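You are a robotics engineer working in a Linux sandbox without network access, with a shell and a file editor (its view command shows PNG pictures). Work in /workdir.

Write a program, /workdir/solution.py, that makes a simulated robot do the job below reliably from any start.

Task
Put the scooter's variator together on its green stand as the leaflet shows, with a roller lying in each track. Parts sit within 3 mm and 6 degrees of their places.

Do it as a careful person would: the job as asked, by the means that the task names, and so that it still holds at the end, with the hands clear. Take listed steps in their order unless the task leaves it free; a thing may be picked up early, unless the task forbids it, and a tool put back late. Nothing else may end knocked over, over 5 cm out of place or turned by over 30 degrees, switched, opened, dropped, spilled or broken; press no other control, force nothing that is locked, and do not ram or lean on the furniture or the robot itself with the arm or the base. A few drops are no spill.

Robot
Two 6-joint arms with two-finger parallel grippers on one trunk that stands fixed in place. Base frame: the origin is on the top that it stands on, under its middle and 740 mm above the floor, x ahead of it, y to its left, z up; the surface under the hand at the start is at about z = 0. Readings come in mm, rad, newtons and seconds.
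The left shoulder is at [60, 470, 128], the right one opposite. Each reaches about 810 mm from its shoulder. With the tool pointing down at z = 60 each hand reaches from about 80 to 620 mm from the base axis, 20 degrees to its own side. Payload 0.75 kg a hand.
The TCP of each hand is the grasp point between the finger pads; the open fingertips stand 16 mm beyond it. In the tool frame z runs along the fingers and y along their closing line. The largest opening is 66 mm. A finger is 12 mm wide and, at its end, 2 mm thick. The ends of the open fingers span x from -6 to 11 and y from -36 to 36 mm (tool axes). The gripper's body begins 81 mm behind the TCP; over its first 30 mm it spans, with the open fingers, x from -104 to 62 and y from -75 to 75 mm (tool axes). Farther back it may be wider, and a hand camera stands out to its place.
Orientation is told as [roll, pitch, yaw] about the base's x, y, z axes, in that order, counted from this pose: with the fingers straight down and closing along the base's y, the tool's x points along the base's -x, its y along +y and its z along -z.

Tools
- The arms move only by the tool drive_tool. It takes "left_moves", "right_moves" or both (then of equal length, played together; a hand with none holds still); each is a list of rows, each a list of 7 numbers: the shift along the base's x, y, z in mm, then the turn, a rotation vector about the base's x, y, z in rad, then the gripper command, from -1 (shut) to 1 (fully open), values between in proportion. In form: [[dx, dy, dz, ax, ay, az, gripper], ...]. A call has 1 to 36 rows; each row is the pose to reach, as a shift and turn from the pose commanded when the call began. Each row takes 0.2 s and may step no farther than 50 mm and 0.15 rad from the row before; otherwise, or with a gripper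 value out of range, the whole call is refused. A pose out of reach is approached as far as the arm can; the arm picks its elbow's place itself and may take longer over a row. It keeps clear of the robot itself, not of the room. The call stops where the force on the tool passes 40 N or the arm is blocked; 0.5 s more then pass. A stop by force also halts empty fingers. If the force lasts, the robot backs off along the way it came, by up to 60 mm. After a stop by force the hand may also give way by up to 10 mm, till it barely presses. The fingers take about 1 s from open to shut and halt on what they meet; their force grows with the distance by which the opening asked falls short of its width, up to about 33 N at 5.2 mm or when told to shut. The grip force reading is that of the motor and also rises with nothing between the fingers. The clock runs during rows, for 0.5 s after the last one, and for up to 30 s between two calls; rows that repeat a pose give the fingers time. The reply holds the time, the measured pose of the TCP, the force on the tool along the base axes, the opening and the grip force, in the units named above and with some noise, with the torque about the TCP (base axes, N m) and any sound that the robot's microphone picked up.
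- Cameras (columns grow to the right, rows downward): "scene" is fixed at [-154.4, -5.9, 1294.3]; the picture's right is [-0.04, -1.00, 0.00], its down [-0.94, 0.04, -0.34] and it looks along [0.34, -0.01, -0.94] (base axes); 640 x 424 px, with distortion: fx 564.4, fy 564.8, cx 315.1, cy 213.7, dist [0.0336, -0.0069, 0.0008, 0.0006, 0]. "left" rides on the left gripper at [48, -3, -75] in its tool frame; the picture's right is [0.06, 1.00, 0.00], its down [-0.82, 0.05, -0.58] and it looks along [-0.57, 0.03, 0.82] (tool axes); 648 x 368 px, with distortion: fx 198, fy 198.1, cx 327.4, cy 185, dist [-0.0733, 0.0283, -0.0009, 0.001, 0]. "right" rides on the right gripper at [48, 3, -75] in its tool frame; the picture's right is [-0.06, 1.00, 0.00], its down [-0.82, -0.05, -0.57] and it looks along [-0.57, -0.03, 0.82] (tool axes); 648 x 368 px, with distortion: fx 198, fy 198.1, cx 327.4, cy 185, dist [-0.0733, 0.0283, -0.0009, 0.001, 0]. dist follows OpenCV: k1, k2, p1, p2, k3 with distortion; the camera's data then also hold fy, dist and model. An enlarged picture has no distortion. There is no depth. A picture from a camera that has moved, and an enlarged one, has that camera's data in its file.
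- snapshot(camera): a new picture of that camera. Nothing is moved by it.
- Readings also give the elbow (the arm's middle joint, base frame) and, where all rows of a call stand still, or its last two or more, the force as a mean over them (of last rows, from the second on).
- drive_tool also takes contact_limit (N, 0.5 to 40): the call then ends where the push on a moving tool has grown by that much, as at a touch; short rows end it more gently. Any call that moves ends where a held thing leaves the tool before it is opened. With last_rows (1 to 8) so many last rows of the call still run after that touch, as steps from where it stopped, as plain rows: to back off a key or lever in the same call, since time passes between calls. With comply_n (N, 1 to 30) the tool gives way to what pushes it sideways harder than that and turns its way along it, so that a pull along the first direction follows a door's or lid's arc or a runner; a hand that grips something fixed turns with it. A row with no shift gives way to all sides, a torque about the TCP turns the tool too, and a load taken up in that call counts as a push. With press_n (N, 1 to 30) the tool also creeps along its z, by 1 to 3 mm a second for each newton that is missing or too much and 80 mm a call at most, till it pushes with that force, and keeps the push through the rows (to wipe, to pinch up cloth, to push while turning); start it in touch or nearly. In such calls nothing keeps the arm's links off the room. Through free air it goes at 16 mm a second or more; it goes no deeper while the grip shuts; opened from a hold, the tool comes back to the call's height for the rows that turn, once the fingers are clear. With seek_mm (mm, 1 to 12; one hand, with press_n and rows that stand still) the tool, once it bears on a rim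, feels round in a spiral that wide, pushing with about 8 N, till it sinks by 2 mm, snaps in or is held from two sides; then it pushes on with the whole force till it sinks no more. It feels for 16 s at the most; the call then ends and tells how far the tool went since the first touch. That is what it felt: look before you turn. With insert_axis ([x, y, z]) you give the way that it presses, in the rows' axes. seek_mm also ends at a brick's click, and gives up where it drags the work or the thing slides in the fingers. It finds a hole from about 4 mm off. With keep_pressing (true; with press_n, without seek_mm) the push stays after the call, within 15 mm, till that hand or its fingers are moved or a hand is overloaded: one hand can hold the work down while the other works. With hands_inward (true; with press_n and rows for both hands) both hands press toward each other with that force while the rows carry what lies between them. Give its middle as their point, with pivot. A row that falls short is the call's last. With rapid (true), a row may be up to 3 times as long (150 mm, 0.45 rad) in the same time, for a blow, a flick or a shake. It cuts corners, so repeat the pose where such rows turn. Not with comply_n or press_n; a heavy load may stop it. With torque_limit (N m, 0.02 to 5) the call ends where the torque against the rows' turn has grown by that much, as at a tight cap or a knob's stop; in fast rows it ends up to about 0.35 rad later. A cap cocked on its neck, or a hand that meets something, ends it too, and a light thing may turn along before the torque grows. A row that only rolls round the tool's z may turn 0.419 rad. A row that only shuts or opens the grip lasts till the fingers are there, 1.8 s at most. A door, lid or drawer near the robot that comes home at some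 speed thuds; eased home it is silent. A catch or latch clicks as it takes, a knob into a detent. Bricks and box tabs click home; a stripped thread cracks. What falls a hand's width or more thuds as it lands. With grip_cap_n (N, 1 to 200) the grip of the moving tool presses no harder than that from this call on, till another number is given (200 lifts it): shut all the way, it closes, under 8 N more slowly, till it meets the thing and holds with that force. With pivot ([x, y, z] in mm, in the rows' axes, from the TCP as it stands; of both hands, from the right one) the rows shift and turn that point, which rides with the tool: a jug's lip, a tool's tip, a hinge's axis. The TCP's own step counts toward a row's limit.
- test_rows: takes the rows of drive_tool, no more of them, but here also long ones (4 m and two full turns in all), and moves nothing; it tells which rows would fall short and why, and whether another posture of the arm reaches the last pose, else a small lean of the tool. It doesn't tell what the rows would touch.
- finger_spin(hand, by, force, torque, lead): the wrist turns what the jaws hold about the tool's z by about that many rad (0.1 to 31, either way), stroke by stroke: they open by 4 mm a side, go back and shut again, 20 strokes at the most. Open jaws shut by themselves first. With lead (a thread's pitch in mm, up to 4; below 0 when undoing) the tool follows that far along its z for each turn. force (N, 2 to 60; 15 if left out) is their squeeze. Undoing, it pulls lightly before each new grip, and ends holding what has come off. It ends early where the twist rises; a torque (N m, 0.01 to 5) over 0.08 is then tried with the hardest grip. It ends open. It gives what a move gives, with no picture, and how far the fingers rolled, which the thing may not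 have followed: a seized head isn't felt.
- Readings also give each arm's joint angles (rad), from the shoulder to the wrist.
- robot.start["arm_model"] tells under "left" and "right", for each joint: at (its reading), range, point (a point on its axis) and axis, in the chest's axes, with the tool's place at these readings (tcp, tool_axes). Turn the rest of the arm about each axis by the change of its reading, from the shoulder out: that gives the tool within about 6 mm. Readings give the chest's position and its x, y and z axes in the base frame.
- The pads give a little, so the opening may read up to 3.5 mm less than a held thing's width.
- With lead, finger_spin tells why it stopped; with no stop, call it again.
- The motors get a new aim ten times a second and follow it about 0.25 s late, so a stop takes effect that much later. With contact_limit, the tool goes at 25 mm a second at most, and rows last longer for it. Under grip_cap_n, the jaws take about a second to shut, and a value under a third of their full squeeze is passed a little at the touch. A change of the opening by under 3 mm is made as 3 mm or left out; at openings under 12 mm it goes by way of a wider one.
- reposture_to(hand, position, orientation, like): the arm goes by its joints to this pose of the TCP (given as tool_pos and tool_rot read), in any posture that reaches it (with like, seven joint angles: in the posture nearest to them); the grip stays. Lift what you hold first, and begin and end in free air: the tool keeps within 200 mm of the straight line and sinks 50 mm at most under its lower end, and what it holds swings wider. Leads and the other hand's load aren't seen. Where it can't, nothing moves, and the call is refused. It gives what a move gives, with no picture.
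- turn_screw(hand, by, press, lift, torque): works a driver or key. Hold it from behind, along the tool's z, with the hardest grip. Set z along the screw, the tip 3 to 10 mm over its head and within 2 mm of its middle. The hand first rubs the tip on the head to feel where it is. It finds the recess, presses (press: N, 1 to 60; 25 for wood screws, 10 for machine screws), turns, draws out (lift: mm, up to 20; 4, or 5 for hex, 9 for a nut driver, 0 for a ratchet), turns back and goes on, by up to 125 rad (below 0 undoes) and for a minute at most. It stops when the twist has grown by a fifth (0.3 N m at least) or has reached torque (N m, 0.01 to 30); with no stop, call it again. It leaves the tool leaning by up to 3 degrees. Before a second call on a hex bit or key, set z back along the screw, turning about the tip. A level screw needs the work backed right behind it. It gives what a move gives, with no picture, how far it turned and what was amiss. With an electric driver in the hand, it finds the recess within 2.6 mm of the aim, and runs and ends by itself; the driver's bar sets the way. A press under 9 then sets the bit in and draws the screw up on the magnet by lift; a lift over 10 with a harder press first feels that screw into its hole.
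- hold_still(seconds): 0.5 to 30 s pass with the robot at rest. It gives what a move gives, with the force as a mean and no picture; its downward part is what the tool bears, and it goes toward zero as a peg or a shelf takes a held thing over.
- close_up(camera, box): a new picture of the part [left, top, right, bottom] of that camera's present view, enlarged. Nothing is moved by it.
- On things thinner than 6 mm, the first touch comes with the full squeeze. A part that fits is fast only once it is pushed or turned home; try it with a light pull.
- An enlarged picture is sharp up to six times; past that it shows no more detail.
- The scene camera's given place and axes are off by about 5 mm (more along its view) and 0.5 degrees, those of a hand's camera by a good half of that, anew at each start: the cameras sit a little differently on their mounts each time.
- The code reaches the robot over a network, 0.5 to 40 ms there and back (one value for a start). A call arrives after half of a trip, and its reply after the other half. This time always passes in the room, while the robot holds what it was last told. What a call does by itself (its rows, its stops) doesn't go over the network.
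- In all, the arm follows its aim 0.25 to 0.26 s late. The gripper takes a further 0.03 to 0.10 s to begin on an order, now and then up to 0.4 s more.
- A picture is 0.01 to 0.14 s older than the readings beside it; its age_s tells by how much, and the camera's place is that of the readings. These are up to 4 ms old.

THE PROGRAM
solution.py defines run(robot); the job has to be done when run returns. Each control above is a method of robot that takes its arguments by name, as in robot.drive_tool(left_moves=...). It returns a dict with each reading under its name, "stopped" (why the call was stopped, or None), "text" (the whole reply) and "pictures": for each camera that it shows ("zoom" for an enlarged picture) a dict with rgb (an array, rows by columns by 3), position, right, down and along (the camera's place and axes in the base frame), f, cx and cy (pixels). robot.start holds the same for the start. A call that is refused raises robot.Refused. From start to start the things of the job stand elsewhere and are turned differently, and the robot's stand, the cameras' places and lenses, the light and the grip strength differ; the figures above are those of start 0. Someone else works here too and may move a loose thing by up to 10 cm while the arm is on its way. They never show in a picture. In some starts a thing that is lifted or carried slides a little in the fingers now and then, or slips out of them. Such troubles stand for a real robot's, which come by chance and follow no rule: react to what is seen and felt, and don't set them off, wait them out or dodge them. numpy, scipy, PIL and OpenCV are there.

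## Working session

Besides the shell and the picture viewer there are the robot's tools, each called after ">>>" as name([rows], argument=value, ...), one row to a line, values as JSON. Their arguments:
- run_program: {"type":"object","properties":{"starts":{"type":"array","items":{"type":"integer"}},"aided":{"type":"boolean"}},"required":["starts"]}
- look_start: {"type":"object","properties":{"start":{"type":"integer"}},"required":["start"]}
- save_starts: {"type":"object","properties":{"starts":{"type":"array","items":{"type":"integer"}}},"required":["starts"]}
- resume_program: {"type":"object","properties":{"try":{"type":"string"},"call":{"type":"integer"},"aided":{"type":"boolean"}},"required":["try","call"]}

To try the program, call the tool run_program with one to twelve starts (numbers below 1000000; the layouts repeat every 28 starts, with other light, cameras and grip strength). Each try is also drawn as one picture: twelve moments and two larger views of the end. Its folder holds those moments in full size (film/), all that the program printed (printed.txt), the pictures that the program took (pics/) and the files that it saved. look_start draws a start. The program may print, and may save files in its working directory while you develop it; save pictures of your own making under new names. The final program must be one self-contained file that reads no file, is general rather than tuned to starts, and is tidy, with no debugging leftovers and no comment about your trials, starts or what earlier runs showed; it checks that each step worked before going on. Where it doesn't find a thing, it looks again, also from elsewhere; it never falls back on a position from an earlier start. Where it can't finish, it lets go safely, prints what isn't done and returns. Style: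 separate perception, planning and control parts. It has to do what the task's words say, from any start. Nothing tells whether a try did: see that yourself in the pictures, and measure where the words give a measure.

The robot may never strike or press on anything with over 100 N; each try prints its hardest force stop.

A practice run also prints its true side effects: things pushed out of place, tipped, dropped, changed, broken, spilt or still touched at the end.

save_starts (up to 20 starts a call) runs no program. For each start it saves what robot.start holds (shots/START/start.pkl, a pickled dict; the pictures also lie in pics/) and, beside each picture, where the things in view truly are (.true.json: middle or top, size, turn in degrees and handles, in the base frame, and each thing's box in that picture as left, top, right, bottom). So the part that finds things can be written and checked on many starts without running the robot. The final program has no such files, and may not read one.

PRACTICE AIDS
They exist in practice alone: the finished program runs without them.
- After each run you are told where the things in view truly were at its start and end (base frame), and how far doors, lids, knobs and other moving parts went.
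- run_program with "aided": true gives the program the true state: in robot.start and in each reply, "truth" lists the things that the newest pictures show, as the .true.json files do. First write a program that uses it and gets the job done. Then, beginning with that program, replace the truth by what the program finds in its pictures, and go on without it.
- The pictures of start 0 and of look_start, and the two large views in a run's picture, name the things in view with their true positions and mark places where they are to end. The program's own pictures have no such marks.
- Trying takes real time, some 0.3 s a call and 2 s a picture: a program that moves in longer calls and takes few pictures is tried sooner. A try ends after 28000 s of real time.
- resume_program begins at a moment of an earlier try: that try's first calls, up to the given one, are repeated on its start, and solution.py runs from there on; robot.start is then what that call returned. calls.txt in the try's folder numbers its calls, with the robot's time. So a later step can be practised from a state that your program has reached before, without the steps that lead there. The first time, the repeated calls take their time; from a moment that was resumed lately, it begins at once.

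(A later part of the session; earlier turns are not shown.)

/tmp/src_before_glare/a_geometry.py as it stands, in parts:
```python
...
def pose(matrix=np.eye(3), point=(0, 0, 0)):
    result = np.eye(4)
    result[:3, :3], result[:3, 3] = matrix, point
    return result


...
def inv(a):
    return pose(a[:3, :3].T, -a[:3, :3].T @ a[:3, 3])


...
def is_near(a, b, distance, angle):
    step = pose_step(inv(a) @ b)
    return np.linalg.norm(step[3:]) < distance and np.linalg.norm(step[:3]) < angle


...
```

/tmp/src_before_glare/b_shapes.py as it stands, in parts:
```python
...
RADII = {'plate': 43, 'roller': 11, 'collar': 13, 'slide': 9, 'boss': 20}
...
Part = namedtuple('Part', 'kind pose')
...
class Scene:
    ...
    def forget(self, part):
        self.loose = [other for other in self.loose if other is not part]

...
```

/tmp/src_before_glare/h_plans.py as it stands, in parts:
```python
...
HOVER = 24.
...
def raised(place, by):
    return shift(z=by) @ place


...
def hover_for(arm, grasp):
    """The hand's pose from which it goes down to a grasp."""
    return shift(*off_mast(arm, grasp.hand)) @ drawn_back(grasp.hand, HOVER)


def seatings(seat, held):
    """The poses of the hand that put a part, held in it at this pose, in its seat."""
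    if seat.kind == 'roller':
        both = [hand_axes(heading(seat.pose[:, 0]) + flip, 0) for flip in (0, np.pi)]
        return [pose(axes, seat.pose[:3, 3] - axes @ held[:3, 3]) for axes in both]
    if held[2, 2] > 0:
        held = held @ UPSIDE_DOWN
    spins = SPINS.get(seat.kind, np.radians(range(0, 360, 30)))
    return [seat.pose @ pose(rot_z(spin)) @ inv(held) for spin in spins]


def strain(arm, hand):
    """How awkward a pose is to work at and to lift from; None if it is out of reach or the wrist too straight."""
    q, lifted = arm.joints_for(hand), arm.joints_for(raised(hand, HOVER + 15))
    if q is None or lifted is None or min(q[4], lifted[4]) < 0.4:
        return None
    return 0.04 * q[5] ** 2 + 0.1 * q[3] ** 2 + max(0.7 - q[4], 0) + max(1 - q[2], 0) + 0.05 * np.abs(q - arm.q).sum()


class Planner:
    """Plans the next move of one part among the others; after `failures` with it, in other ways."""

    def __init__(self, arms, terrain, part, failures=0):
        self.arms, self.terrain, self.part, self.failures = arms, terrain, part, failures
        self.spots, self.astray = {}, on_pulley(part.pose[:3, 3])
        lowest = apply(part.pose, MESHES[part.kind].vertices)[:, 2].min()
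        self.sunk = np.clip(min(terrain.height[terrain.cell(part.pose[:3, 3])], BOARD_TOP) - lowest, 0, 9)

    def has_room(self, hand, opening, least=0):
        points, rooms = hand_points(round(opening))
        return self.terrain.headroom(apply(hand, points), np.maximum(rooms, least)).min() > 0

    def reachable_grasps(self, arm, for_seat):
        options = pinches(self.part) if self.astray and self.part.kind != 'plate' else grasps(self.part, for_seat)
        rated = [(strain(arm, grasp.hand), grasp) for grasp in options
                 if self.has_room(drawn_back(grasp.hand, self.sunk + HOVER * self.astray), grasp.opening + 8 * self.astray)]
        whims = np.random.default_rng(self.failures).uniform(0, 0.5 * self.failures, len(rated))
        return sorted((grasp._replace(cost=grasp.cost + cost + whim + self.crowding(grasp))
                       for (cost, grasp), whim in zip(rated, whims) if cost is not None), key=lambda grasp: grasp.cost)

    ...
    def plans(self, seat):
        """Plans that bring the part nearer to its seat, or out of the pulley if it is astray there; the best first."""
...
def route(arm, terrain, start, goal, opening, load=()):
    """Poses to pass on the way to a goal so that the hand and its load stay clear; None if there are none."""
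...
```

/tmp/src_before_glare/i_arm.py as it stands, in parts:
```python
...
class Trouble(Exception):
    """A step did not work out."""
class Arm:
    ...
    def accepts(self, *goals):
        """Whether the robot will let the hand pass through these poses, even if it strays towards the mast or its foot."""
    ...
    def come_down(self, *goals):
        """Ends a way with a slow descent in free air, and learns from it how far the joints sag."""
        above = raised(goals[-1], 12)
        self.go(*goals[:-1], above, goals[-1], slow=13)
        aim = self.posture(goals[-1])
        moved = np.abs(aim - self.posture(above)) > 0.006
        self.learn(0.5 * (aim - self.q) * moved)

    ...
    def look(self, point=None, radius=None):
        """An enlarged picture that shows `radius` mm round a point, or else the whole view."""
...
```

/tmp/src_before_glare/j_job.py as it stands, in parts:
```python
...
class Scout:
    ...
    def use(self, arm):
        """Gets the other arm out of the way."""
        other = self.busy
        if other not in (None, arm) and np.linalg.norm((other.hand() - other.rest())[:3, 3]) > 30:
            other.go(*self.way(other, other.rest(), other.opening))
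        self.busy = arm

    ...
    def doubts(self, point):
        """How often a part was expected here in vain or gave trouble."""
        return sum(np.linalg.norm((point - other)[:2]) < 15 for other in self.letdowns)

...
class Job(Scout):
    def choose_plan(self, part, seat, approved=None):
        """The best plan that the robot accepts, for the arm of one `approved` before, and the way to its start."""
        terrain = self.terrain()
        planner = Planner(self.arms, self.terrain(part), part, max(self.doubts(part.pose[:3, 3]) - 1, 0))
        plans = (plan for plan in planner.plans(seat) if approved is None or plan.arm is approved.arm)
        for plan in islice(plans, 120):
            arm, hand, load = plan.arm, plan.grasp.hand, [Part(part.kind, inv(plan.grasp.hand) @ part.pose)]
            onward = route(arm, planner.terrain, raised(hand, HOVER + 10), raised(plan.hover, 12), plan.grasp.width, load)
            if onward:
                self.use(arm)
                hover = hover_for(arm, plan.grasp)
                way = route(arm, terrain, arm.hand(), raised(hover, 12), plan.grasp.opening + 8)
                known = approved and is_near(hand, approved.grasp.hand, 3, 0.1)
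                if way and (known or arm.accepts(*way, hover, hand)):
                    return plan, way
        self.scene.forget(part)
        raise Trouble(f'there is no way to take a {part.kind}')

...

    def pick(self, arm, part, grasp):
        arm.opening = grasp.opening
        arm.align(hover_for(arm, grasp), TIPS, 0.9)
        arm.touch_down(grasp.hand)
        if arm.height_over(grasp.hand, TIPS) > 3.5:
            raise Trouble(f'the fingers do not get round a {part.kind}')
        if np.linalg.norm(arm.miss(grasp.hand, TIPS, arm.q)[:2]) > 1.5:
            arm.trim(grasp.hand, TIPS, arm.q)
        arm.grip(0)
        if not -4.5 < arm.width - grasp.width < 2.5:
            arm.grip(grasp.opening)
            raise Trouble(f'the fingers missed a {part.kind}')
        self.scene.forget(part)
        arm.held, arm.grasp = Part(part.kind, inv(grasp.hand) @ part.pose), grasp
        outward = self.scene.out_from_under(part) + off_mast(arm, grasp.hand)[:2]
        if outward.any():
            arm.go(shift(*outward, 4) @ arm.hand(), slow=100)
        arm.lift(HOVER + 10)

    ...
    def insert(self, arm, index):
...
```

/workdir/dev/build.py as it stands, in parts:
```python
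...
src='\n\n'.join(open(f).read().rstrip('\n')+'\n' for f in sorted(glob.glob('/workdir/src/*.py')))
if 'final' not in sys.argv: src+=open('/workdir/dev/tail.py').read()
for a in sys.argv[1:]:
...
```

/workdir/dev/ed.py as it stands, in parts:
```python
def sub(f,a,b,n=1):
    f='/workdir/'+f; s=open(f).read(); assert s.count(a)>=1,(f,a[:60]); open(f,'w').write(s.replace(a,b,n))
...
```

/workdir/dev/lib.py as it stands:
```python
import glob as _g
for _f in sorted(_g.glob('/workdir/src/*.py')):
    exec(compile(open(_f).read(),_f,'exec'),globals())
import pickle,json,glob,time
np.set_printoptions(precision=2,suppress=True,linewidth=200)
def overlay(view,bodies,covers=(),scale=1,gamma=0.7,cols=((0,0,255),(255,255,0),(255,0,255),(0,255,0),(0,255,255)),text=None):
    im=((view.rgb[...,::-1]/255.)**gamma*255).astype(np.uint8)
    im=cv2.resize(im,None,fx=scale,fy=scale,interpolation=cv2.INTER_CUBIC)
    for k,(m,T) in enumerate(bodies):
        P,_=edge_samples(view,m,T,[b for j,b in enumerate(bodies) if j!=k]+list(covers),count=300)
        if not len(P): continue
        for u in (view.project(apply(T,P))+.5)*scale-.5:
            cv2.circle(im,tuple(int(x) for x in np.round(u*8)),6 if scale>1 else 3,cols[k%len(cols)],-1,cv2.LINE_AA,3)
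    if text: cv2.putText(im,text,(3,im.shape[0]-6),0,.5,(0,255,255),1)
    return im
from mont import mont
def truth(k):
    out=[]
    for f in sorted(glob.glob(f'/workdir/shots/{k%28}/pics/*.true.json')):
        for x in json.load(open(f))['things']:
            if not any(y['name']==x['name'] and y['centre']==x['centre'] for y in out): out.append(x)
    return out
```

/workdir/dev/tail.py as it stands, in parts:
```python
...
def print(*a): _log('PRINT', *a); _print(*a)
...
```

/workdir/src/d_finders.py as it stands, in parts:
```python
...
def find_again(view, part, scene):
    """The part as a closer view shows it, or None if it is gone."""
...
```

```bash
cd /workdir && cp -r src backup/src_062 && python - <<'E'
import sys; sys.path.insert(0,'/workdir/dev')
from ed import *
sub('src/h_plans.py','''    """Plans the next move of one part among the others; after `failures` with it, in other ways."""

    def __init__(self, arms, terrain, part, failures=0):
        self.arms, self.terrain, self.part, self.failures = arms, terrain, part, failures
''','''    """Plans the next move of one part among the others, by a `wanted` arm and grasp; after `failures`, in other ways."""

    def __init__(self, arms, terrain, part, failures=0, wanted=any_grasp):
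        self.arms, self.terrain, self.part, self.failures, self.wanted = arms, terrain, part, failures, wanted
''')
sub('src/h_plans.py','''        rated = [(strain(arm, grasp.hand), grasp) for grasp in options
                 if self.has_room(''','''        rated = [(strain(arm, grasp.hand), grasp) for grasp in options if self.wanted(arm, grasp)
                 and self.has_room(''')
sub('src/h_plans.py','''def seatings(seat, held):''','''def is_over(arm, grasp):
    """Whether the hand is about where it would go down to this grasp from."""
    return is_near(arm.hand(), hover_for(arm, grasp), 12, 0.3)


def any_grasp(arm, grasp):
    return True


def seatings(seat, held):''')
s=open('src/j_job.py').read()
a=s.index("    def choose_plan("); b=s.index("    def pick(")
s=s[:a]+'''    def choose_plan(self, part, seat, wishes, approved=None):
        """The best plan that the robot accepts, for the first of the wishes that can be met, and the way to its start."""
        terrain, around, failures = self.terrain(), self.terrain(part), max(self.doubts(part.pose[:3, 3]) - 1, 0)
        planners = (Planner(self.arms, around, part, failures, wish) for wish in wishes)
        for plan in (plan for planner in planners for plan in islice(planner.plans(seat), 120)):
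            arm, hand, load = plan.arm, plan.grasp.hand, [Part(part.kind, inv(plan.grasp.hand) @ part.pose)]
            if route(arm, around, raised(hand, HOVER + 10), raised(plan.hover, 12), plan.grasp.width, load):
                self.use(arm)
                hover = hover_for(arm, plan.grasp)
                way = route(arm, terrain, arm.hand(), raised(hover, 12), plan.grasp.opening + 8)
                known = approved and arm is approved.arm and is_near(hand, approved.grasp.hand, 3, 0.1)
                if way and (known or arm.accepts(*way, hover, hand)):
                    return plan, way
        self.scene.forget(part)
        raise Trouble(f'there is no way to take a {part.kind}')

    def reach_for(self, part, seat):
        """Brings a hand over a part and looks at it from there; gives the part as seen and the plan for it."""
        def same_arm(other, grasp):
            return other is arm
        plan, way = self.choose_plan(part, seat, [any_grasp])
        for looks in range(5):
            arm, middle = plan.arm, part.pose[:3, 3]
            arm.opening = plan.grasp.opening + 8
            arm.come_down(*way[:-1], hover_for(arm, plan.grasp))
            self.scene.forget(part)
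            seen = find_again(arm.look(middle, RADII[part.kind] + 12), part, self.scene)
            if seen is None:
                raise Trouble(f'a {part.kind} is not where it was')
            part = seen
            self.scene.loose.append(part)
            # Views may disagree on the best grasp: after one change of mind, any that the hand is over will do.
            plan, way = self.choose_plan(part, seat, [is_over] * (looks > 0) + [same_arm, any_grasp], plan)
            if is_over(plan.arm, plan.grasp):
                return part, plan
        raise Trouble(f'a {part.kind} looks different each time')

'''+s[b:]
open('src/j_job.py','w').write(s)
E
grep -n "choose_plan\|Planner(" dev/tail.py dev/x_drop3.py src/*.py; python dev/build.py final && python dev/unused.py; python dev/build.py
```

```text
dev/tail.py:74:_wrap(Job, 'choose_plan', _plan)
src/j_job.py:232:    def choose_plan(self, part, seat, wishes, approved=None):
src/j_job.py:235:        planners = (Planner(self.arms, around, part, failures, wish) for wish in wishes)
src/j_job.py:252:        plan, way = self.choose_plan(part, seat, [any_grasp])
src/j_job.py:264:            plan, way = self.choose_plan(part, seat, [is_over] * (looks > 0) + [same_arm, any_grasp], plan)
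src/j_job.py:377:            planner = Planner(self.arms, self.terrain(), Part(arm.held.kind, arm.hand() @ arm.held.pose))
2072 lines
once: ['run']
any_grasp {'arm', 'grasp'}
same_arm {'grasp'}
long: [] 2072
2164 lines
```

```bash
cd /workdir && grep -c "pulley is not where" runs/0{44,46,47,48,49,50,51,62}_*/printed.txt | grep -v ":0"; grep -B12 -A14 "pulley is not where" runs/051_start0/log.txt | cut -c1-140; grep -B8 -A3 "fingers missed" runs/062_start1092/log.txt runs/051_start24/log.txt | cut -c1-170
```

```text
runs/051_start0/printed.txt:1
644   987 PLAN plate right lean 0 open 34 cost 0.14 tips (-8,-90,21) spot False way 1
645   992  down (0.9,-0.4,-0.2) bias (0,-0,0,0,1,1)
646   992 hov plate (-8,-89,17) -> (-7.8,-90.7,17.2) z(-0.0,-0.2,1.0) yaw 119 fit 0.78 911 col 0.80
646   992 PLAN plate right lean 0 open 34 cost 0.03 tips (-8,-91,21) spot False way 1
647   997  trim (-0.66,0.27,-0.06)
647   997  align (-0.7,0.3,-0.1) -0.5 (0.2,-0.2,0.1)
648   999  lower (-1.0,-1.5,-1.0) z 20.4 F (-3,-3,-2)
649  1002  trim (0.18,-0.21,0.10)
650  1003  grip 0.0 -> 22.1
653  1009  down (-1.7,-2.2,-2.7) bias (0,-2,-2,1,-2,-0)
654  1009 held plate d(0.6,-0.0,-0.4) turn(-0.5,0.1,-0.2) w 22.1 best 0.75
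655  1009  LOST 0.74 119
655  1009 PRINT Setback: the pulley is not where it was
658  1016  down (0.8,-1.3,-1.2) bias (0,-1,-1,0,2,0)
659  1017  lower (0.3,-0.4,1.2) z 13.7 F (1,0,1)
660  1019  grip 29.9 -> 30.0
662  1020    TRUE ramp plate (3,-136,14) {'tilt': 0}
664  1023  grip 66.0 -> 65.9
667  1023 PLAN plate right lean 0 open 34 cost 0.16 tips (1,-133,14) spot False way 1
668  1029  down (0.2,0.6,0.8) bias (0,-0,-1,0,2,0)
669  1029 hov plate (1,-133,10) -> (1.2,-133.1,10.3) z(0.0,0.0,1.0) yaw 89 fit 0.82 965 col 0.80
669  1029 PLAN plate right lean 0 open 34 cost 0.02 tips (1,-133,15) spot False way 1
669  1029  align (0.2,-0.4,-0.1) 0.4 (0.7,-0.5,0.2)
670  1033  lower (-1.7,-1.0,0.7) z 15.2 F (-0,-1,-1)
671  1036  trim (0.47,0.75,0.02)
672  1037  grip 0.0 -> 21.8
674  1042  down (-2.1,-0.0,-1.4) bias (0,1,-4,0,2,-0)
runs/062_start1092/log.txt-136   161 hov roller (-110,22,18) -> (-112.1,19.9,20.5) z(0.9,0.5,-0.1) yaw -143 fit 0.58 616 col 0.74
runs/062_start1092/log.txt-137   161 PLAN roller right lean 0 open 25 cost 0.04 tips (-112,20,23) spot False way 1
runs/062_start1092/log.txt-138   165  down (0.2,-0.7,-0.3) bias (0,-1,0,0,-3,1)
runs/062_start1092/log.txt-138   165  align (-0.2,0.7,0.1) -0.3 (-0.2,0.1,-0.2)
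runs/062_start1092/log.txt-139   167  lower (0.9,1.4,-0.9) z 22.5 F (3,6,-0)
runs/062_start1092/log.txt-140   170  trim (0.15,0.10,0.03)
runs/062_start1092/log.txt-141   171  grip 0.0 -> 0.0
runs/062_start1092/log.txt-142   172  grip 25.0 -> 25.0
runs/062_start1092/log.txt:142   172 PRINT Setback: the fingers missed a roller
runs/062_start1092/log.txt-145   174 PLAN roller right lean 0 open 25 cost 0.30 tips (-112,20,23) spot False way 1
runs/062_start1092/log.txt-146   177  down (-0.3,-0.1,-0.8) bias (0,-1,0,0,-1,0)
runs/062_start1092/log.txt-147   177 hov roller (-112,20,20) -> None fit 0.57 645 col 0.00
--
runs/051_start24/log.txt-171   204  down (-1.5,-0.1,-0.4) bias (0,-1,-1,-1,-1,1)
runs/051_start24/log.txt-172   204 hov roller (-154,110,8) -> (-154.8,110.1,14.7) z(-0.5,0.8,-0.1) yaw -79 fit 0.64 708 col 0.91
runs/051_start24/log.txt-173   204 PLAN roller right lean 0 open 25 cost 0.03 tips (-155,110,18) spot False way 1
runs/051_start24/log.txt-174   208  down (0.3,0.8,-0.3) bias (0,-1,-2,-1,3,1)
runs/051_start24/log.txt-174   208  align (-0.3,-0.8,0.1) -0.3 (0.3,-0.1,-0.1)
runs/051_start24/log.txt-175   210  lower (-0.7,-0.6,-0.4) z 17.4 F (-1,-1,-1)
runs/051_start24/log.txt-176   212  grip 0.0 -> 0.0
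runs/051_start24/log.txt-177   213  grip 25.0 -> 25.1
runs/051_start24/log.txt:177   213 PRINT Setback: the fingers missed a roller
runs/051_start24/log.txt-180   215 PLAN roller right lean 0 open 25 cost 0.19 tips (-181,160,12) spot False way 1
runs/051_start24/log.txt-181   219  down (0.7,-0.4,-0.5) bias (0,-0,-0,0,-0,0)
runs/051_start24/log.txt-182   219 hov roller (-181,160,9) -> (-179.4,161.1,8.8) z(0.3,0.9,-0.0) yaw -179 fit 0.95 368 col 0.99
```

```bash
cd /workdir/dev && grep -n -E "rec roller|hov roller" ../runs/062_start1092/log.txt | head -14 | cut -c1-130; python replay.py 062_start1092:136,147 051_start24:172 051_start0:655
```

```text
14: 23    21 rec roller (-59,207,14) -> (-57.5,206.4,17.4) z(-0.9,0.5,0.0) yaw 149 fit 0.56 341 col 0.96
15: 24    21 rec roller (8,253,14) -> (5.2,252.4,19.0) z(1.0,0.1,-0.0) yaw 133 fit 0.60 300 col 0.91
16: 25    21 rec roller (-93,265,14) -> (-97.8,263.7,12.0) z(-0.1,1.0,0.0) yaw 153 fit 0.71 381 col 0.99
17: 26    21 rec roller (-200,28,14) -> (-200.9,32.8,7.8) z(-1.0,0.2,0.0) yaw 160 fit 0.69 370 col 0.89
18: 27    21 rec roller (-116,21,14) -> (-110.2,22.0,17.7) z(0.9,0.5,-0.1) yaw -154 fit 0.69 362 col 0.72
19: 28    21 rec roller (-117,-39,14) -> None fit 0.69 229 col 0.00
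21: 29    21 rec roller (120,64,14) -> None fit 0.45 273 col 0.00
23: 30    21 rec roller (134,74,14) -> None fit 0.35 405 col 0.00
36: 42    29 rec roller (-118,-48,14) -> (-116.5,-44.8,17.6) z(1.0,-0.2,-0.0) yaw 175 fit 0.62 364 col 0.88
77: 92    94 hov roller (-117,-45,18) -> (-114.9,-45.2,18.3) z(1.0,-0.2,-0.0) yaw -158 fit 0.87 377 col 0.99
100:113   125 hov roller (-201,33,8) -> (-199.2,32.6,8.9) z(-1.0,0.3,-0.0) yaw -69 fit 0.91 377 col 0.93
125:136   161 hov roller (-110,22,18) -> (-112.1,19.9,20.5) z(0.9,0.5,-0.1) yaw -143 fit 0.58 616 col 0.74
136:147   177 hov roller (-112,20,20) -> None fit 0.57 645 col 0.00
140:150   186 hov roller (-105,25,18) -> (-104.8,25.3,18.3) z(-0.5,0.9,-0.0) yaw 6 fit 0.93 372 col 0.98
```

View /tmp/a.png

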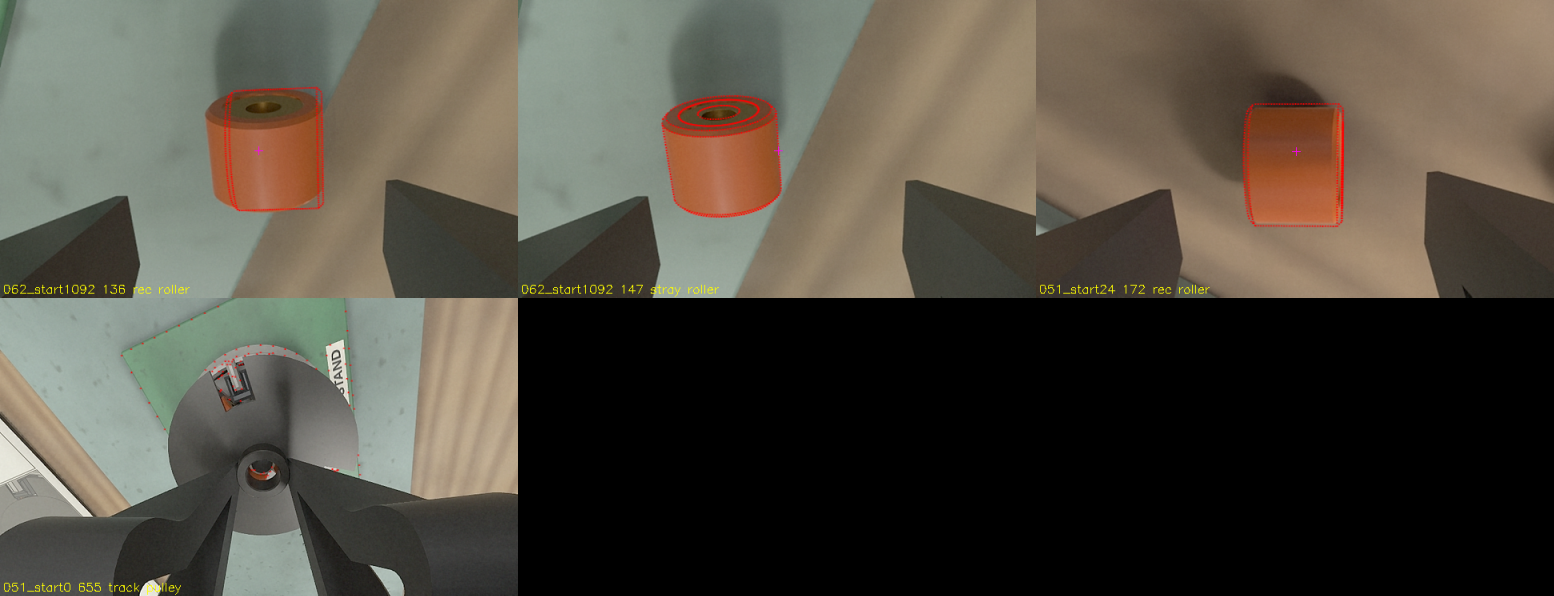

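```bash
cd /workdir && python - <<'E'
import glob,numpy as np
v=[];lost=[]
for f in sorted(glob.glob('runs/0[3-6]*/log.txt')):
    held=None
    for l in open(f):
        w=l.split()
        if len(w)<4: continue
        if w[2].startswith('held'): held=w[3]
        elif w[2]=='grip': held=None
        elif w[2]=='pulley' and held=='plate': v.append((int(w[-1]),float(w[-2]),f.split('/')[1]))
        elif w[2]=='LOST': lost.append((f.split('/')[1],held,w[3],w[4]))
v.sort(); print(len(v),v[:14]); print(np.percentile([x[0] for x in v],[5,25,50,75]), np.percentile([x[1] for x in v],[0,1,5,50])); print(lost)
E
```

```text
249 [(135, 0.78, '049_start8'), (151, 0.71, '046_start295'), (153, 0.78, '048_start329'), (154, 0.78, '032_start244'), (155, 0.77, '051_start8'), (158, 0.66, '051_start8'), (159, 0.75, '062_start1066'), (160, 0.77, '042_start300'), (162, 0.72, '051_start5'), (163, 0.72, '044_start275'), (163, 0.72, '050_start20'), (165, 0.69, '040_start264'), (165, 0.74, '032_start242'), (165, 0.78, '049_start9')]
[165. 189. 209. 224.] [0.58 0.59 0.62 0.71]
[('051_start0', 'plate', '0.74', '119')]
```

>>> run_program(starts=[130,1060,1188,1089,1073,1052,1131,1135,1021,1179,1037,1094])

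```text
start 130: the program ran to its end; ended at 731 s after 489 calls; force stops 0; side effects: none; picture: runs/063_start130/film.png
truly, at the start (base frame, mm): pulley boss middle [214.0, -93.0, 28.0], turned 89.0 degrees; roller weight middle [283.0, -29.0, 18.0], turned 115.0 degrees; roller weight middle [210.0, -245.0, 18.0], turned 158.0 degrees; roller weight middle [283.0, 67.0, 18.0], turned -38.0 degrees; roller weight middle [213.0, -3.0, 18.0], turned 121.0 degrees; roller weight middle [245.0, 47.0, 18.0], turned 87.0 degrees; roller weight middle [320.0, 102.0, 18.0], turned 138.0 degrees; slide piece middle [491.0, -86.0, 6.0], turned 177.0 degrees; slide piece middle [470.0, -1.0, 17.0], turned -153.0 degrees; slide piece middle [363.0, 65.0, 17.0], turned 85.0 degrees; ramp plate middle [310.0, -395.0, 23.0], turned -90.0 degrees; thrust collar middle [463.0, -331.0, 13.0], turned 145.0 degrees; variator pulley middle [325.0, -180.0, 47.0], turned -90.0 degrees; variator job board middle [340.0, -180.0, 15.0], turned -90.0 degrees; leaflet middle [611.0, -193.0, 133.0], turned -92.0 degrees
truly, at the end (base frame, mm): pulley boss middle [325.0, -180.0, 44.0], turned 57.0 degrees; roller weight middle [313.0, -159.0, 54.0], turned 120.0 degrees; roller weight middle [349.0, -180.0, 54.0], turned -180.0 degrees; roller weight middle [313.0, -201.0, 54.0], turned -118.0 degrees; roller weight middle [337.0, -159.0, 54.0], turned 59.0 degrees; roller weight middle [300.0, -180.0, 54.0], turned 0.0 degrees; roller weight middle [337.0, -202.0, 54.0], turned 119.0 degrees; slide piece middle [356.0, -162.0, 62.0], turned 30.0 degrees; slide piece middle [325.0, -216.0, 62.0], turned -90.0 degrees; slide piece middle [294.0, -162.0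, 62.0], turned 150.0 degrees; ramp plate middle [325.0, -180.0, 69.0], turned -90.0 degrees; thrust collar middle [325.0, -180.0, 78.0], turned 172.0 degrees; variator pulley middle [325.0, -180.0, 47.0], turned -90.0 degrees; variator job board middle [340.0, -180.0, 15.0], turned -90.0 degrees; yellow cloth middle [304.0, -678.0, 20.0], its own corners [[371.0, -580.0, 1.0], [299.0, -641.0, 1.0], [166.0, -679.0, 1.0], [406.0, -753.0, 1.0]], 32% lying open; leaflet middle [611.0, -193.0, 133.0], turned -92.0 degrees
The variator is put together.

start 1060: the program ran to its end; ended at 507 s after 368 calls; force stops 0; side effects: none; picture: runs/063_start1060/film.png
truly, at the start (base frame, mm): pulley boss middle [224.0, -55.0, 28.0], turned -76.0 degrees; roller weight middle [143.0, -19.0, 9.0], turned 160.0 degrees; roller weight middle [173.0, -189.0, 9.0], turned 70.0 degrees; roller weight middle [345.0, 84.0, 18.0], turned -76.0 degrees; roller weight middle [131.0, -281.0, 9.0], turned -174.0 degrees; roller weight middle [170.0, -69.0, 9.0], turned 33.0 degrees; roller weight middle [215.0, 93.0, 18.0], turned -146.0 degrees; slide piece middle [447.0, -243.0, 17.0], turned -130.0 degrees; slide piece middle [518.0, 80.0, 8.0], turned 140.0 degrees; slide piece middle [477.0, 177.0, 8.0], turned -99.0 degrees; ramp plate middle [310.0, -395.0, 23.0], turned -90.0 degrees; thrust collar middle [369.0, -39.0, 13.0], turned -148.0 degrees; variator pulley middle [325.0, -180.0, 47.0], turned -90.0 degrees; variator job board middle [340.0, -180.0, 15.0], turned -90.0 degrees; leaflet middle [614.0, -238.0, 133.0], turned -94.0 degrees
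truly, at the end (base frame, mm): pulley boss middle [325.0, -180.0, 44.0], turned -100.0 degrees; roller weight middle [300.0, -180.0, 54.0], turned 0.0 degrees; roller weight middle [337.0, -158.0, 54.0], turned 60.0 degrees; roller weight middle [336.0, -201.0, 54.0], turned -60.0 degrees; roller weight middle [313.0, -158.0, 54.0], turned 120.0 degrees; roller weight middle [313.0, -200.0, 54.0], turned -120.0 degrees; slide piece middle [356.0, -162.0, 62.0], turned 30.0 degrees; slide piece middle [295.0, -162.0, 62.0], turned 150.0 degrees; slide piece middle [325.0, -215.0, 62.0], turned -90.0 degrees; ramp plate middle [325.0, -180.0, 69.0], turned -91.0 degrees; thrust collar middle [325.0, -180.0, 78.0], turned -146.0 degrees; variator pulley middle [325.0, -180.0, 47.0], turned -90.0 degrees; variator job board middle [340.0, -180.0, 15.0], turned -90.0 degrees; yellow cloth middle [304.0, -677.0, 20.0], its own corners [[372.0, -580.0, 1.0], [300.0, -641.0, 1.0], [166.0, -679.0, 1.0], [406.0, -753.0, 1.0]], 32% lying open; leaflet middle [614.0, -238.0, 133.0], turned -94.0 degrees
The variator is put together.

start 1188: the program ran to its end; ended at 733 s after 452 calls; force stops 0; side effects: none; picture: runs/063_start1188/film.png
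truly, at the start (base frame, mm): pulley boss middle [174.0, -37.0, 28.0], turned 169.0 degrees; roller weight middle [133.0, 44.0, 7.0], turned 60.0 degrees; roller weight middle [157.0, 88.0, 18.0], turned 45.0 degrees; roller weight middle [290.0, 191.0, 18.0], turned 2.0 degrees; roller weight middle [222.0, 66.0, 18.0], turned 33.0 degrees; roller weight middle [88.0, 33.0, 9.0], turned -21.0 degrees; roller weight middle [158.0, 175.0, 18.0], turned 10.0 degrees; slide piece middle [394.0, -177.0, 17.0], turned -38.0 degrees; slide piece middle [316.0, 146.0, 17.0], turned -169.0 degrees; slide piece middle [340.0, 318.0, 8.0], turned 152.0 degrees; ramp plate middle [260.0, -295.0, 23.0], turned -90.0 degrees; thrust collar middle [375.0, -255.0, 13.0], turned -178.0 degrees; yellow cloth middle [254.0, -578.0, 20.0], its own corners [[321.0, -480.0, 1.0], [249.0, -541.0, 1.0], [116.0, -579.0, 1.0], [356.0, -653.0, 1.0]], 32% lying open; variator pulley middle [275.0, -80.0, 47.0], turned -90.0 degrees; leaflet middle [550.0, -68.0, 133.0], turned -91.0 degrees; variator job board middle [290.0, -80.0, 15.0], turned -90.0 degrees
truly, at the end (base frame, mm): roller weight middle [288.0, -102.0, 54.0], turned 120.0 degrees; roller weight middle [263.0, -58.0, 54.0], turned 120.0 degrees; slide piece middle [306.0, -62.0, 62.0], turned 30.0 degrees; slide piece middle [245.0, -62.0, 62.0], turned 150.0 degrees; slide piece middle [275.0, -115.0, 62.0], turned -90.0 degrees; ramp plate middle [275.0, -79.0, 69.0], turned -90.0 degrees; thrust collar middle [275.0, -79.0, 78.0], turned -145.0 degrees; yellow cloth middle [254.0, -578.0, 20.0], its own corners [[321.0, -480.0, 1.0], [249.0, -541.0, 1.0], [116.0, -579.0, 1.0], [356.0, -653.0, 1.0]], 32% lying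 open; variator pulley middle [275.0, -80.0, 47.0], turned -90.0 degrees; variator job board middle [290.0, -80.0, 15.0], turned -90.0 degrees; leaflet middle [550.0, -68.0, 133.0], turned -91.0 degrees
The variator is put together.

start 1089: the program ran to its end; ended at 585 s after 405 calls; force stops 0; side effects: none; picture: runs/063_start1089/film.png
truly, at the start (base frame, mm): pulley boss middle [183.0, -266.0, 28.0], turned -85.0 degrees; roller weight middle [57.0, 23.0, 9.0], turned -5.0 degrees; roller weight middle [105.0, 46.0, 9.0], turned 48.0 degrees; roller weight middle [126.0, 208.0, 9.0], turned 102.0 degrees; roller weight middle [171.0, -71.0, 18.0], turned -138.0 degrees; roller weight middle [66.0, -80.0, 9.0], turned -115.0 degrees; roller weight middle [290.0, 187.0, 18.0], turned -157.0 degrees; slide piece middle [411.0, -70.0, 17.0], turned -130.0 degrees; slide piece middle [358.0, 144.0, 17.0], turned -81.0 degrees; slide piece middle [325.0, 301.0, 8.0], turned -18.0 degrees; ramp plate middle [260.0, -295.0, 23.0], turned -90.0 degrees; thrust collar middle [364.0, -217.0, 13.0], turned 86.0 degrees; variator pulley middle [275.0, -80.0, 47.0], turned -90.0 degrees; variator job board middle [290.0, -80.0, 15.0], turned -90.0 degrees; leaflet middle [566.0, -85.0, 133.0], turned -91.0 degrees
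truly, at the end (base frame, mm): pulley boss middle [275.0, -80.0, 44.0], turned -94.0 degrees; roller weight middle [263.0, -58.0, 54.0], turned 119.0 degrees; roller weight middle [250.0, -80.0, 54.0], turned 0.0 degrees; roller weight middle [263.0, -101.0, 54.0], turned 60.0 degrees; roller weight middle [287.0, -58.0, 54.0], turned -120.0 degrees; roller weight middle [287.0, -101.0, 54.0], turned -57.0 degrees; slide piece middle [306.0, -62.0, 62.0], turned 30.0 degrees; slide piece middle [244.0, -63.0, 62.0], turned 149.0 degrees; slide piece middle [275.0, -115.0, 62.0], turned -90.0 degrees; ramp plate middle [275.0, -79.0, 69.0], turned -90.0 degrees; thrust collar middle [275.0, -80.0, 78.0], turned 112.0 degrees; yellow cloth middle [254.0, -577.0, 20.0], its own corners [[322.0, -480.0, 1.0], [249.0, -541.0, 1.0], [116.0, -579.0, 1.0], [356.0, -653.0, 1.0]], 32% lying open; variator pulley middle [275.0, -80.0, 47.0], turned -90.0 degrees; variator job board middle [290.0, -80.0, 15.0], turned -90.0 degrees; leaflet middle [566.0, -85.0, 133.0], turned -91.0 degrees
The variator is put together.

start 1073: the program ran to its end; ended at 614 s after 412 calls; force stops 0; side effects: none; picture: runs/063_start1073/film.png
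truly, at the start (base frame, mm): pulley boss middle [212.0, -157.0, 28.0], turned 123.0 degrees; roller weight middle [241.0, -238.0, 18.0], turned 166.0 degrees; roller weight middle [286.0, 128.0, 18.0], turned -78.0 degrees; roller weight middle [338.0, 264.0, 9.0], turned 57.0 degrees; roller weight middle [170.0, 17.0, 9.0], turned 174.0 degrees; roller weight middle [167.0, 158.0, 9.0], turned -128.0 degrees; roller weight middle [288.0, 207.0, 18.0], turned 5.0 degrees; slide piece middle [488.0, 67.0, 8.0], turned 83.0 degrees; slide piece middle [397.0, 136.0, 17.0], turned -117.0 degrees; slide piece middle [396.0, 82.0, 17.0], turned 14.0 degrees; ramp plate middle [310.0, -295.0, 23.0], turned -90.0 degrees; thrust collar middle [347.0, -210.0, 13.0], turned 18.0 degrees; variator pulley middle [325.0, -80.0, 47.0], turned -90.0 degrees; variator job board middle [340.0, -80.0, 15.0], turned -90.0 degrees; leaflet middle [619.0, -81.0, 133.0], turned -87.0 degrees
truly, at the end (base frame, mm): roller weight middle [349.0, -80.0, 54.0], turned 179.0 degrees; roller weight middle [300.0, -80.0, 54.0], turned 180.0 degrees; roller weight middle [337.0, -102.0, 54.0], turned -59.0 degrees; roller weight middle [312.0, -58.0, 54.0], turned -60.0 degrees; roller weight middle [312.0, -102.0, 54.0], turned 60.0 degrees; slide piece middle [295.0, -62.0, 62.0], turned 150.0 degrees; slide piece middle [325.0, -115.0, 62.0], turned -90.0 degrees; slide piece middle [356.0, -62.0, 62.0], turned 30.0 degrees; ramp plate middle [325.0, -80.0, 69.0], turned -90.0 degrees; thrust collar middle [325.0, -80.0, 78.0], turned 21.0 degrees; yellow cloth middle [304.0, -578.0, 20.0], its own corners [[371.0, -480.0, 1.0], [299.0, -541.0, 1.0], [166.0, -579.0, 1.0], [406.0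, -653.0, 1.0]], 32% lying open; variator pulley middle [325.0, -80.0, 47.0], turned -90.0 degrees; variator job board middle [340.0, -80.0, 15.0], turned -90.0 degrees
The variator is put together.

start 1052: the program ran to its end; ended at 564 s after 387 calls; force stops 0; side effects: none; picture: runs/063_start1052/film.png
truly, at the start (base frame, mm): pulley boss middle [134.0, -75.0, 19.0], turned -175.0 degrees; roller weight middle [99.0, 13.0, 9.0], turned 89.0 degrees; roller weight middle [229.0, -142.0, 18.0], turned 32.0 degrees; roller weight middle [227.0, 85.0, 18.0], turned 103.0 degrees; roller weight middle [230.0, -248.0, 18.0], turned -10.0 degrees; roller weight middle [292.0, -69.0, 18.0], turned -142.0 degrees; roller weight middle [280.0, 106.0, 18.0], turned -176.0 degrees; slide piece middle [463.0, -217.0, 17.0], turned -151.0 degrees; slide piece middle [379.0, 92.0, 17.0], turned -41.0 degrees; slide piece middle [377.0, 165.0, 8.0], turned -24.0 degrees; ramp plate middle [310.0, -395.0, 23.0], turned -90.0 degrees; thrust collar middle [425.0, -273.0, 13.0], turned -179.0 degrees; variator pulley middle [325.0, -180.0, 47.0], turned -90.0 degrees; variator job board middle [340.0, -180.0, 15.0], turned -90.0 degrees; leaflet middle [619.0, -233.0, 133.0], turned -92.0 degrees
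truly, at the end (base frame, mm): roller weight middle [337.0, -158.0, 54.0], turned 60.0 degrees; roller weight middle [312.0, -201.0, 54.0], turned 60.0 degrees; roller weight middle [350.0, -180.0, 54.0], turned 0.0 degrees; roller weight middle [313.0, -158.0, 54.0], turned -60.0 degrees; roller weight middle [337.0, -201.0, 54.0], turned 119.0 degrees; slide piece middle [356.0, -162.0, 62.0], turned 30.0 degrees; slide piece middle [295.0, -162.0, 62.0], turned 150.0 degrees; slide piece middle [325.0, -215.0, 62.0], turned -90.0 degrees; ramp plate middle [326.0, -180.0, 69.0], turned -91.0 degrees; thrust collar middle [325.0, -180.0, 78.0], turned -153.0 degrees; variator pulley middle [325.0, -180.0, 47.0], turned -90.0 degrees; variator job board middle [340.0, -180.0, 15.0], turned -90.0 degrees; yellow cloth middle [304.0, -677.0, 20.0], its own corners [[372.0, -580.0, 1.0], [300.0, -641.0, 1.0], [166.0, -679.0, 1.0], [406.0, -753.0, 1.0]], 32% lying open; leaflet middle [619.0, -233.0, 133.0], turned -92.0 degrees
The variator is put together.

start 1131: the program ran to its end; ended at 560 s after 378 calls; force stops 0; side effects: none; picture: runs/063_start1131/film.png
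truly, at the start (base frame, mm): pulley boss middle [288.0, -76.0, 28.0], turned -23.0 degrees; roller weight middle [216.0, -263.0, 18.0], turned -6.0 degrees; roller weight middle [169.0, -226.0, 9.0], turned 86.0 degrees; roller weight middle [247.0, 104.0, 18.0], turned 170.0 degrees; roller weight middle [60.0, -100.0, 9.0], turned -65.0 degrees; roller weight middle [127.0, -128.0, 9.0], turned -130.0 degrees; roller weight middle [315.0, 75.0, 18.0], turned -90.0 degrees; slide piece middle [369.0, -282.0, 17.0], turned 112.0 degrees; slide piece middle [453.0, -5.0, 17.0], turned 116.0 degrees; slide piece middle [405.0, 59.0, 17.0], turned 77.0 degrees; ramp plate middle [310.0, -395.0, 23.0], turned -90.0 degrees; thrust collar middle [437.0, -355.0, 13.0], turned 64.0 degrees; variator pulley middle [325.0, -180.0, 47.0], turned -90.0 degrees; variator job board middle [340.0, -180.0, 15.0], turned -90.0 degrees; leaflet middle [590.0, -232.0, 133.0], turned -89.0 degrees
truly, at the end (base frame, mm): pulley boss middle [325.0, -180.0, 44.0], turned -26.0 degrees; roller weight middle [350.0, -180.0, 54.0], turned 0.0 degrees; roller weight middle [337.0, -158.0, 54.0], turned 60.0 degrees; roller weight middle [337.0, -201.0, 54.0], turned -60.0 degrees; roller weight middle [313.0, -159.0, 54.0], turned -60.0 degrees; roller weight middle [312.0, -201.0, 54.0], turned -120.0 degrees; slide piece middle [356.0, -162.0, 62.0], turned 30.0 degrees; slide piece middle [295.0, -162.0, 62.0], turned 150.0 degrees; slide piece middle [325.0, -216.0, 62.0], turned -90.0 degrees; ramp plate middle [325.0, -179.0, 69.0], turned -90.0 degrees; thrust collar middle [325.0, -180.0, 78.0], turned 94.0 degrees; variator pulley middle [325.0, -180.0, 47.0], turned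 -90.0 degrees; variator job board middle [340.0, -180.0, 15.0], turned -90.0 degrees; yellow cloth middle [304.0, -678.0, 20.0], its own corners [[371.0, -580.0, 1.0], [299.0, -641.0, 1.0], [166.0, -679.0, 1.0], [406.0, -753.0, 1.0]], 32% lying open; leaflet middle [590.0, -232.0, 133.0], turned -89.0 degrees
The variator is put together.

start 1135: the program ran to its end; ended at 524 s after 375 calls; force stops 0; side effects: none; picture: runs/063_start1135/film.png
truly, at the start (base frame, mm): pulley boss middle [103.0, -96.0, 19.0], turned 137.0 degrees; roller weight middle [216.0, -140.0, 18.0], turned -22.0 degrees; roller weight middle [208.0, -242.0, 18.0], turned 51.0 degrees; roller weight middle [250.0, 125.0, 18.0], turned -90.0 degrees; roller weight middle [217.0, 24.0, 18.0], turned -160.0 degrees; roller weight middle [290.0, 55.0, 18.0], turned -66.0 degrees; roller weight middle [208.0, 135.0, 18.0], turned -109.0 degrees; slide piece middle [371.0, -20.0, 17.0], turned -163.0 degrees; slide piece middle [371.0, 128.0, 17.0], turned 65.0 degrees; slide piece middle [509.0, 183.0, 8.0], turned 39.0 degrees; ramp plate middle [310.0, -345.0, 23.0], turned -90.0 degrees; thrust collar middle [451.0, -109.0, 13.0], turned 80.0 degrees; variator pulley middle [325.0, -130.0, 47.0], turned -90.0 degrees; variator job board middle [340.0, -130.0, 15.0], turned -90.0 degrees; leaflet middle [612.0, -72.0, 133.0], turned -95.0 degrees
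truly, at the end (base frame, mm): roller weight middle [337.0, -108.0, 54.0], turned 60.0 degrees; roller weight middle [350.0, -130.0, 54.0], turned 0.0 degrees; roller weight middle [312.0, -152.0, 54.0], turned -120.0 degrees; roller weight middle [313.0, -108.0, 54.0], turned -59.0 degrees; roller weight middle [301.0, -130.0, 54.0], turned 0.0 degrees; roller weight middle [337.0, -151.0, 54.0], turned -62.0 degrees; slide piece middle [356.0, -112.0, 62.0], turned 30.0 degrees; slide piece middle [295.0, -112.0, 62.0], turned 150.0 degrees; slide piece middle [325.0, -165.0, 62.0], turned -90.0 degrees; ramp plate middle [325.0, -129.0, 69.0], turned -90.0 degrees; thrust collar middle [325.0, -130.0, 78.0], turned 78.0 degrees; yellow cloth middle [304.0, -628.0, 20.0], its own corners [[371.0, -530.0, 1.0], [299.0, -591.0, 1.0], [166.0, -629.0, 1.0], [406.0, -703.0, 1.0]], 32% lying open; variator pulley middle [325.0, -130.0, 47.0], turned -90.0 degrees; variator job board middle [340.0, -130.0, 15.0], turned -90.0 degrees
Setback: there is no way to take a roller
The variator is put together.

start 1021: the program ran to its end; ended at 591 s after 399 calls; force stops 0; side effects: none; picture: runs/063_start1021/film.png
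truly, at the start (base frame, mm): pulley boss middle [304.0, 1.0, 29.0], turned -115.0 degrees; roller weight middle [290.0, -256.0, 18.0], turned -76.0 degrees; roller weight middle [183.0, -107.0, 7.0], turned -76.0 degrees; roller weight middle [284.0, 151.0, 18.0], turned -178.0 degrees; roller weight middle [215.0, 51.0, 18.0], turned 102.0 degrees; roller weight middle [271.0, 108.0, 18.0], turned 30.0 degrees; roller weight middle [319.0, 154.0, 18.0], turned 91.0 degrees; slide piece middle [450.0, -246.0, 17.0], turned 103.0 degrees; slide piece middle [410.0, 233.0, 8.0], turned -120.0 degrees; slide piece middle [435.0, 125.0, 17.0], turned 150.0 degrees; ramp plate middle [310.0, -345.0, 23.0], turned -90.0 degrees; thrust collar middle [381.0, -305.0, 13.0], turned -19.0 degrees; variator pulley middle [325.0, -130.0, 47.0], turned -90.0 degrees; variator job board middle [340.0, -130.0, 15.0], turned -90.0 degrees; leaflet middle [632.0, -154.0, 133.0], turned -90.0 degrees
truly, at the end (base frame, mm): pulley boss middle [325.0, -130.0, 44.0], turned -117.0 degrees; roller weight middle [350.0, -130.0, 54.0], turned 180.0 degrees; roller weight middle [338.0, -109.0, 54.0], turned 59.0 degrees; roller weight middle [313.0, -151.0, 54.0], turned 60.0 degrees; roller weight middle [313.0, -109.0, 54.0], turned 120.0 degrees; roller weight middle [301.0, -130.0, 54.0], turned 0.0 degrees; roller weight middle [338.0, -151.0, 54.0], turned 120.0 degrees; slide piece middle [355.0, -113.0, 62.0], turned 30.0 degrees; slide piece middle [325.0, -165.0, 62.0], turned -90.0 degrees; slide piece middle [294.0, -113.0, 62.0], turned 150.0 degrees; ramp plate middle [325.0, -130.0, 69.0], turned -90.0 degrees; thrust collar middle [325.0, -130.0, 78.0], turned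 7.0 degrees; yellow cloth middle [304.0, -628.0, 20.0], its own corners [[371.0, -530.0, 1.0], [299.0, -591.0, 1.0], [166.0, -629.0, 1.0], [406.0, -703.0, 1.0]], 32% lying open; variator pulley middle [325.0, -130.0, 47.0], turned -90.0 degrees; variator job board middle [340.0, -130.0, 15.0], turned -90.0 degrees; leaflet middle [632.0, -154.0, 133.0], turned -90.0 degrees
The variator is put together.

start 1179: the program ran to its end; ended at 546 s after 377 calls; force stops 0; side effects: none; picture: runs/063_start1179/film.png
truly, at the start (base frame, mm): pulley boss middle [149.0, -111.0, 19.0], turned -71.0 degrees; roller weight middle [282.0, -313.0, 18.0], turned 131.0 degrees; roller weight middle [190.0, -1.0, 9.0], turned -121.0 degrees; roller weight middle [284.0, 82.0, 18.0], turned -153.0 degrees; roller weight middle [226.0, -121.0, 18.0], turned -137.0 degrees; roller weight middle [223.0, -228.0, 18.0], turned 148.0 degrees; roller weight middle [207.0, 85.0, 18.0], turned -60.0 degrees; slide piece middle [440.0, -68.0, 17.0], turned -167.0 degrees; slide piece middle [455.0, 84.0, 17.0], turned 25.0 degrees; slide piece middle [362.0, 99.0, 17.0], turned 42.0 degrees; ramp plate middle [310.0, -395.0, 23.0], turned -90.0 degrees; thrust collar middle [445.0, -103.0, 13.0], turned -6.0 degrees; variator pulley middle [325.0, -180.0, 47.0], turned -90.0 degrees; variator job board middle [340.0, -180.0, 15.0], turned -90.0 degrees; leaflet middle [619.0, -142.0, 133.0], turned -88.0 degrees
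truly, at the end (base frame, mm): roller weight middle [350.0, -180.0, 54.0], turned 180.0 degrees; roller weight middle [301.0, -180.0, 54.0], turned -179.0 degrees; roller weight middle [337.0, -201.0, 54.0], turned -61.0 degrees; roller weight middle [313.0, -159.0, 54.0], turned -60.0 degrees; roller weight middle [337.0, -159.0, 54.0], turned -120.0 degrees; roller weight middle [313.0, -202.0, 54.0], turned -120.0 degrees; slide piece middle [356.0, -162.0, 62.0], turned 30.0 degrees; slide piece middle [325.0, -215.0, 62.0], turned -91.0 degrees; slide piece middle [295.0, -162.0, 62.0], turned 150.0 degrees; ramp plate middle [325.0, -180.0, 69.0], turned -91.0 degrees; thrust collar middle [325.0, -180.0, 78.0], turned 21.0 degrees; variator pulley middle [325.0, -180.0, 47.0], turned -90.0 degrees; variator job board middle [340.0, -180.0, 15.0], turned -90.0 degrees; yellow cloth middle [304.0, -678.0, 20.0], its own corners [[371.0, -580.0, 1.0], [299.0, -641.0, 1.0], [166.0, -679.0, 1.0], [406.0, -753.0, 1.0]], 32% lying open; leaflet middle [619.0, -142.0, 133.0], turned -88.0 degrees
The variator is put together.

start 1037: the program ran to its end; ended at 520 s after 380 calls; force stops 0; side effects: none; picture: runs/063_start1037/film.png
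truly, at the start (base frame, mm): pulley boss middle [136.0, -41.0, 19.0], turned -134.0 degrees; roller weight middle [308.0, -76.0, 18.0], turned -45.0 degrees; roller weight middle [122.0, 36.0, 9.0], turned -18.0 degrees; roller weight middle [331.0, 91.0, 18.0], turned 0.0 degrees; roller weight middle [102.0, -85.0, 9.0], turned -157.0 degrees; roller weight middle [290.0, 68.0, 18.0], turned -34.0 degrees; slide piece middle [342.0, -4.0, 17.0], turned 112.0 degrees; slide piece middle [426.0, 105.0, 17.0], turned -126.0 degrees; slide piece middle [458.0, 44.0, 17.0], turned -104.0 degrees; ramp plate middle [310.0, -395.0, 23.0], turned -90.0 degrees; thrust collar middle [464.0, -75.0, 13.0], turned 69.0 degrees; variator pulley middle [325.0, -180.0, 47.0], turned -90.0 degrees; variator job board middle [340.0, -180.0, 15.0], turned -90.0 degrees; leaflet middle [603.0, -186.0, 133.0], turned -91.0 degrees
truly, at the end (base frame, mm): roller weight middle [313.0, -158.0, 54.0], turned -60.0 degrees; roller weight middle [338.0, -201.0, 54.0], turned -60.0 degrees; roller weight middle [312.0, -201.0, 54.0], turned -120.0 degrees; slide piece middle [355.0, -162.0, 62.0], turned 30.0 degrees; slide piece middle [325.0, -215.0, 62.0], turned -90.0 degrees; slide piece middle [294.0, -162.0, 62.0], turned 150.0 degrees; ramp plate middle [325.0, -179.0, 69.0], turned -90.0 degrees; thrust collar middle [325.0, -180.0, 78.0], turned 73.0 degrees; variator pulley middle [325.0, -180.0, 47.0], turned -90.0 degrees; variator job board middle [340.0, -180.0, 15.0], turned -90.0 degrees; yellow cloth middle [304.0, -677.0, 20.0], its own corners [[372.0, -580.0, 1.0], [300.0, -641.0, 1.0], [166.0, -679.0, 1.0], [406.0, -753.0, 1.0]], 32% lying open; leaflet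 middle [603.0, -186.0, 133.0], turned -91.0 degrees
Setback: a slide is not where it was
The variator is put together.

start 1094: the program ran to its end; ended at 590 s after 391 calls; force stops 0; side effects: none; picture: runs/063_start1094/film.png
truly, at the start (base frame, mm): pulley boss middle [247.0, -225.0, 28.0], turned 71.0 degrees; roller weight middle [71.0, 18.0, 9.0], turned 20.0 degrees; roller weight middle [105.0, -125.0, 9.0], turned 68.0 degrees; roller weight middle [225.0, 183.0, 18.0], turned -136.0 degrees; roller weight middle [106.0, 147.0, 9.0], turned 124.0 degrees; roller weight middle [84.0, -68.0, 9.0], turned 67.0 degrees; roller weight middle [188.0, 205.0, 18.0], turned 95.0 degrees; slide piece middle [293.0, 40.0, 17.0], turned 74.0 degrees; slide piece middle [319.0, 135.0, 17.0], turned 61.0 degrees; slide piece middle [413.0, 98.0, 17.0], turned 121.0 degrees; ramp plate middle [260.0, -295.0, 23.0], turned -90.0 degrees; thrust collar middle [385.0, 39.0, 13.0], turned -3.0 degrees; variator pulley middle [275.0, -80.0, 47.0], turned -90.0 degrees; variator job board middle [290.0, -80.0, 15.0], turned -90.0 degrees; leaflet middle [566.0, -54.0, 133.0], turned -91.0 degrees
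truly, at the end (base frame, mm): pulley boss middle [275.0, -80.0, 44.0], turned 65.0 degrees; roller weight middle [263.0, -58.0, 54.0], turned 120.0 degrees; roller weight middle [263.0, -101.0, 54.0], turned -120.0 degrees; roller weight middle [288.0, -101.0, 54.0], turned 120.0 degrees; slide piece middle [305.0, -63.0, 62.0], turned 30.0 degrees; slide piece middle [244.0, -63.0, 62.0], turned 150.0 degrees; slide piece middle [275.0, -116.0, 62.0], turned -90.0 degrees; ramp plate middle [275.0, -80.0, 69.0], turned -90.0 degrees; thrust collar middle [275.0, -80.0, 78.0], turned -39.0 degrees; yellow cloth middle [254.0, -578.0, 20.0], its own corners [[321.0, -480.0, 1.0], [249.0, -541.0, 1.0], [116.0, -579.0, 1.0], [356.0, -653.0, 1.0]], 32% lying open; variator pulley middle [275.0, -80.0, 47.0], turned -90.0 degrees; variator job board middle [290.0, -80.0, 15.0], turned -90.0 degrees
The variator is put together.
```

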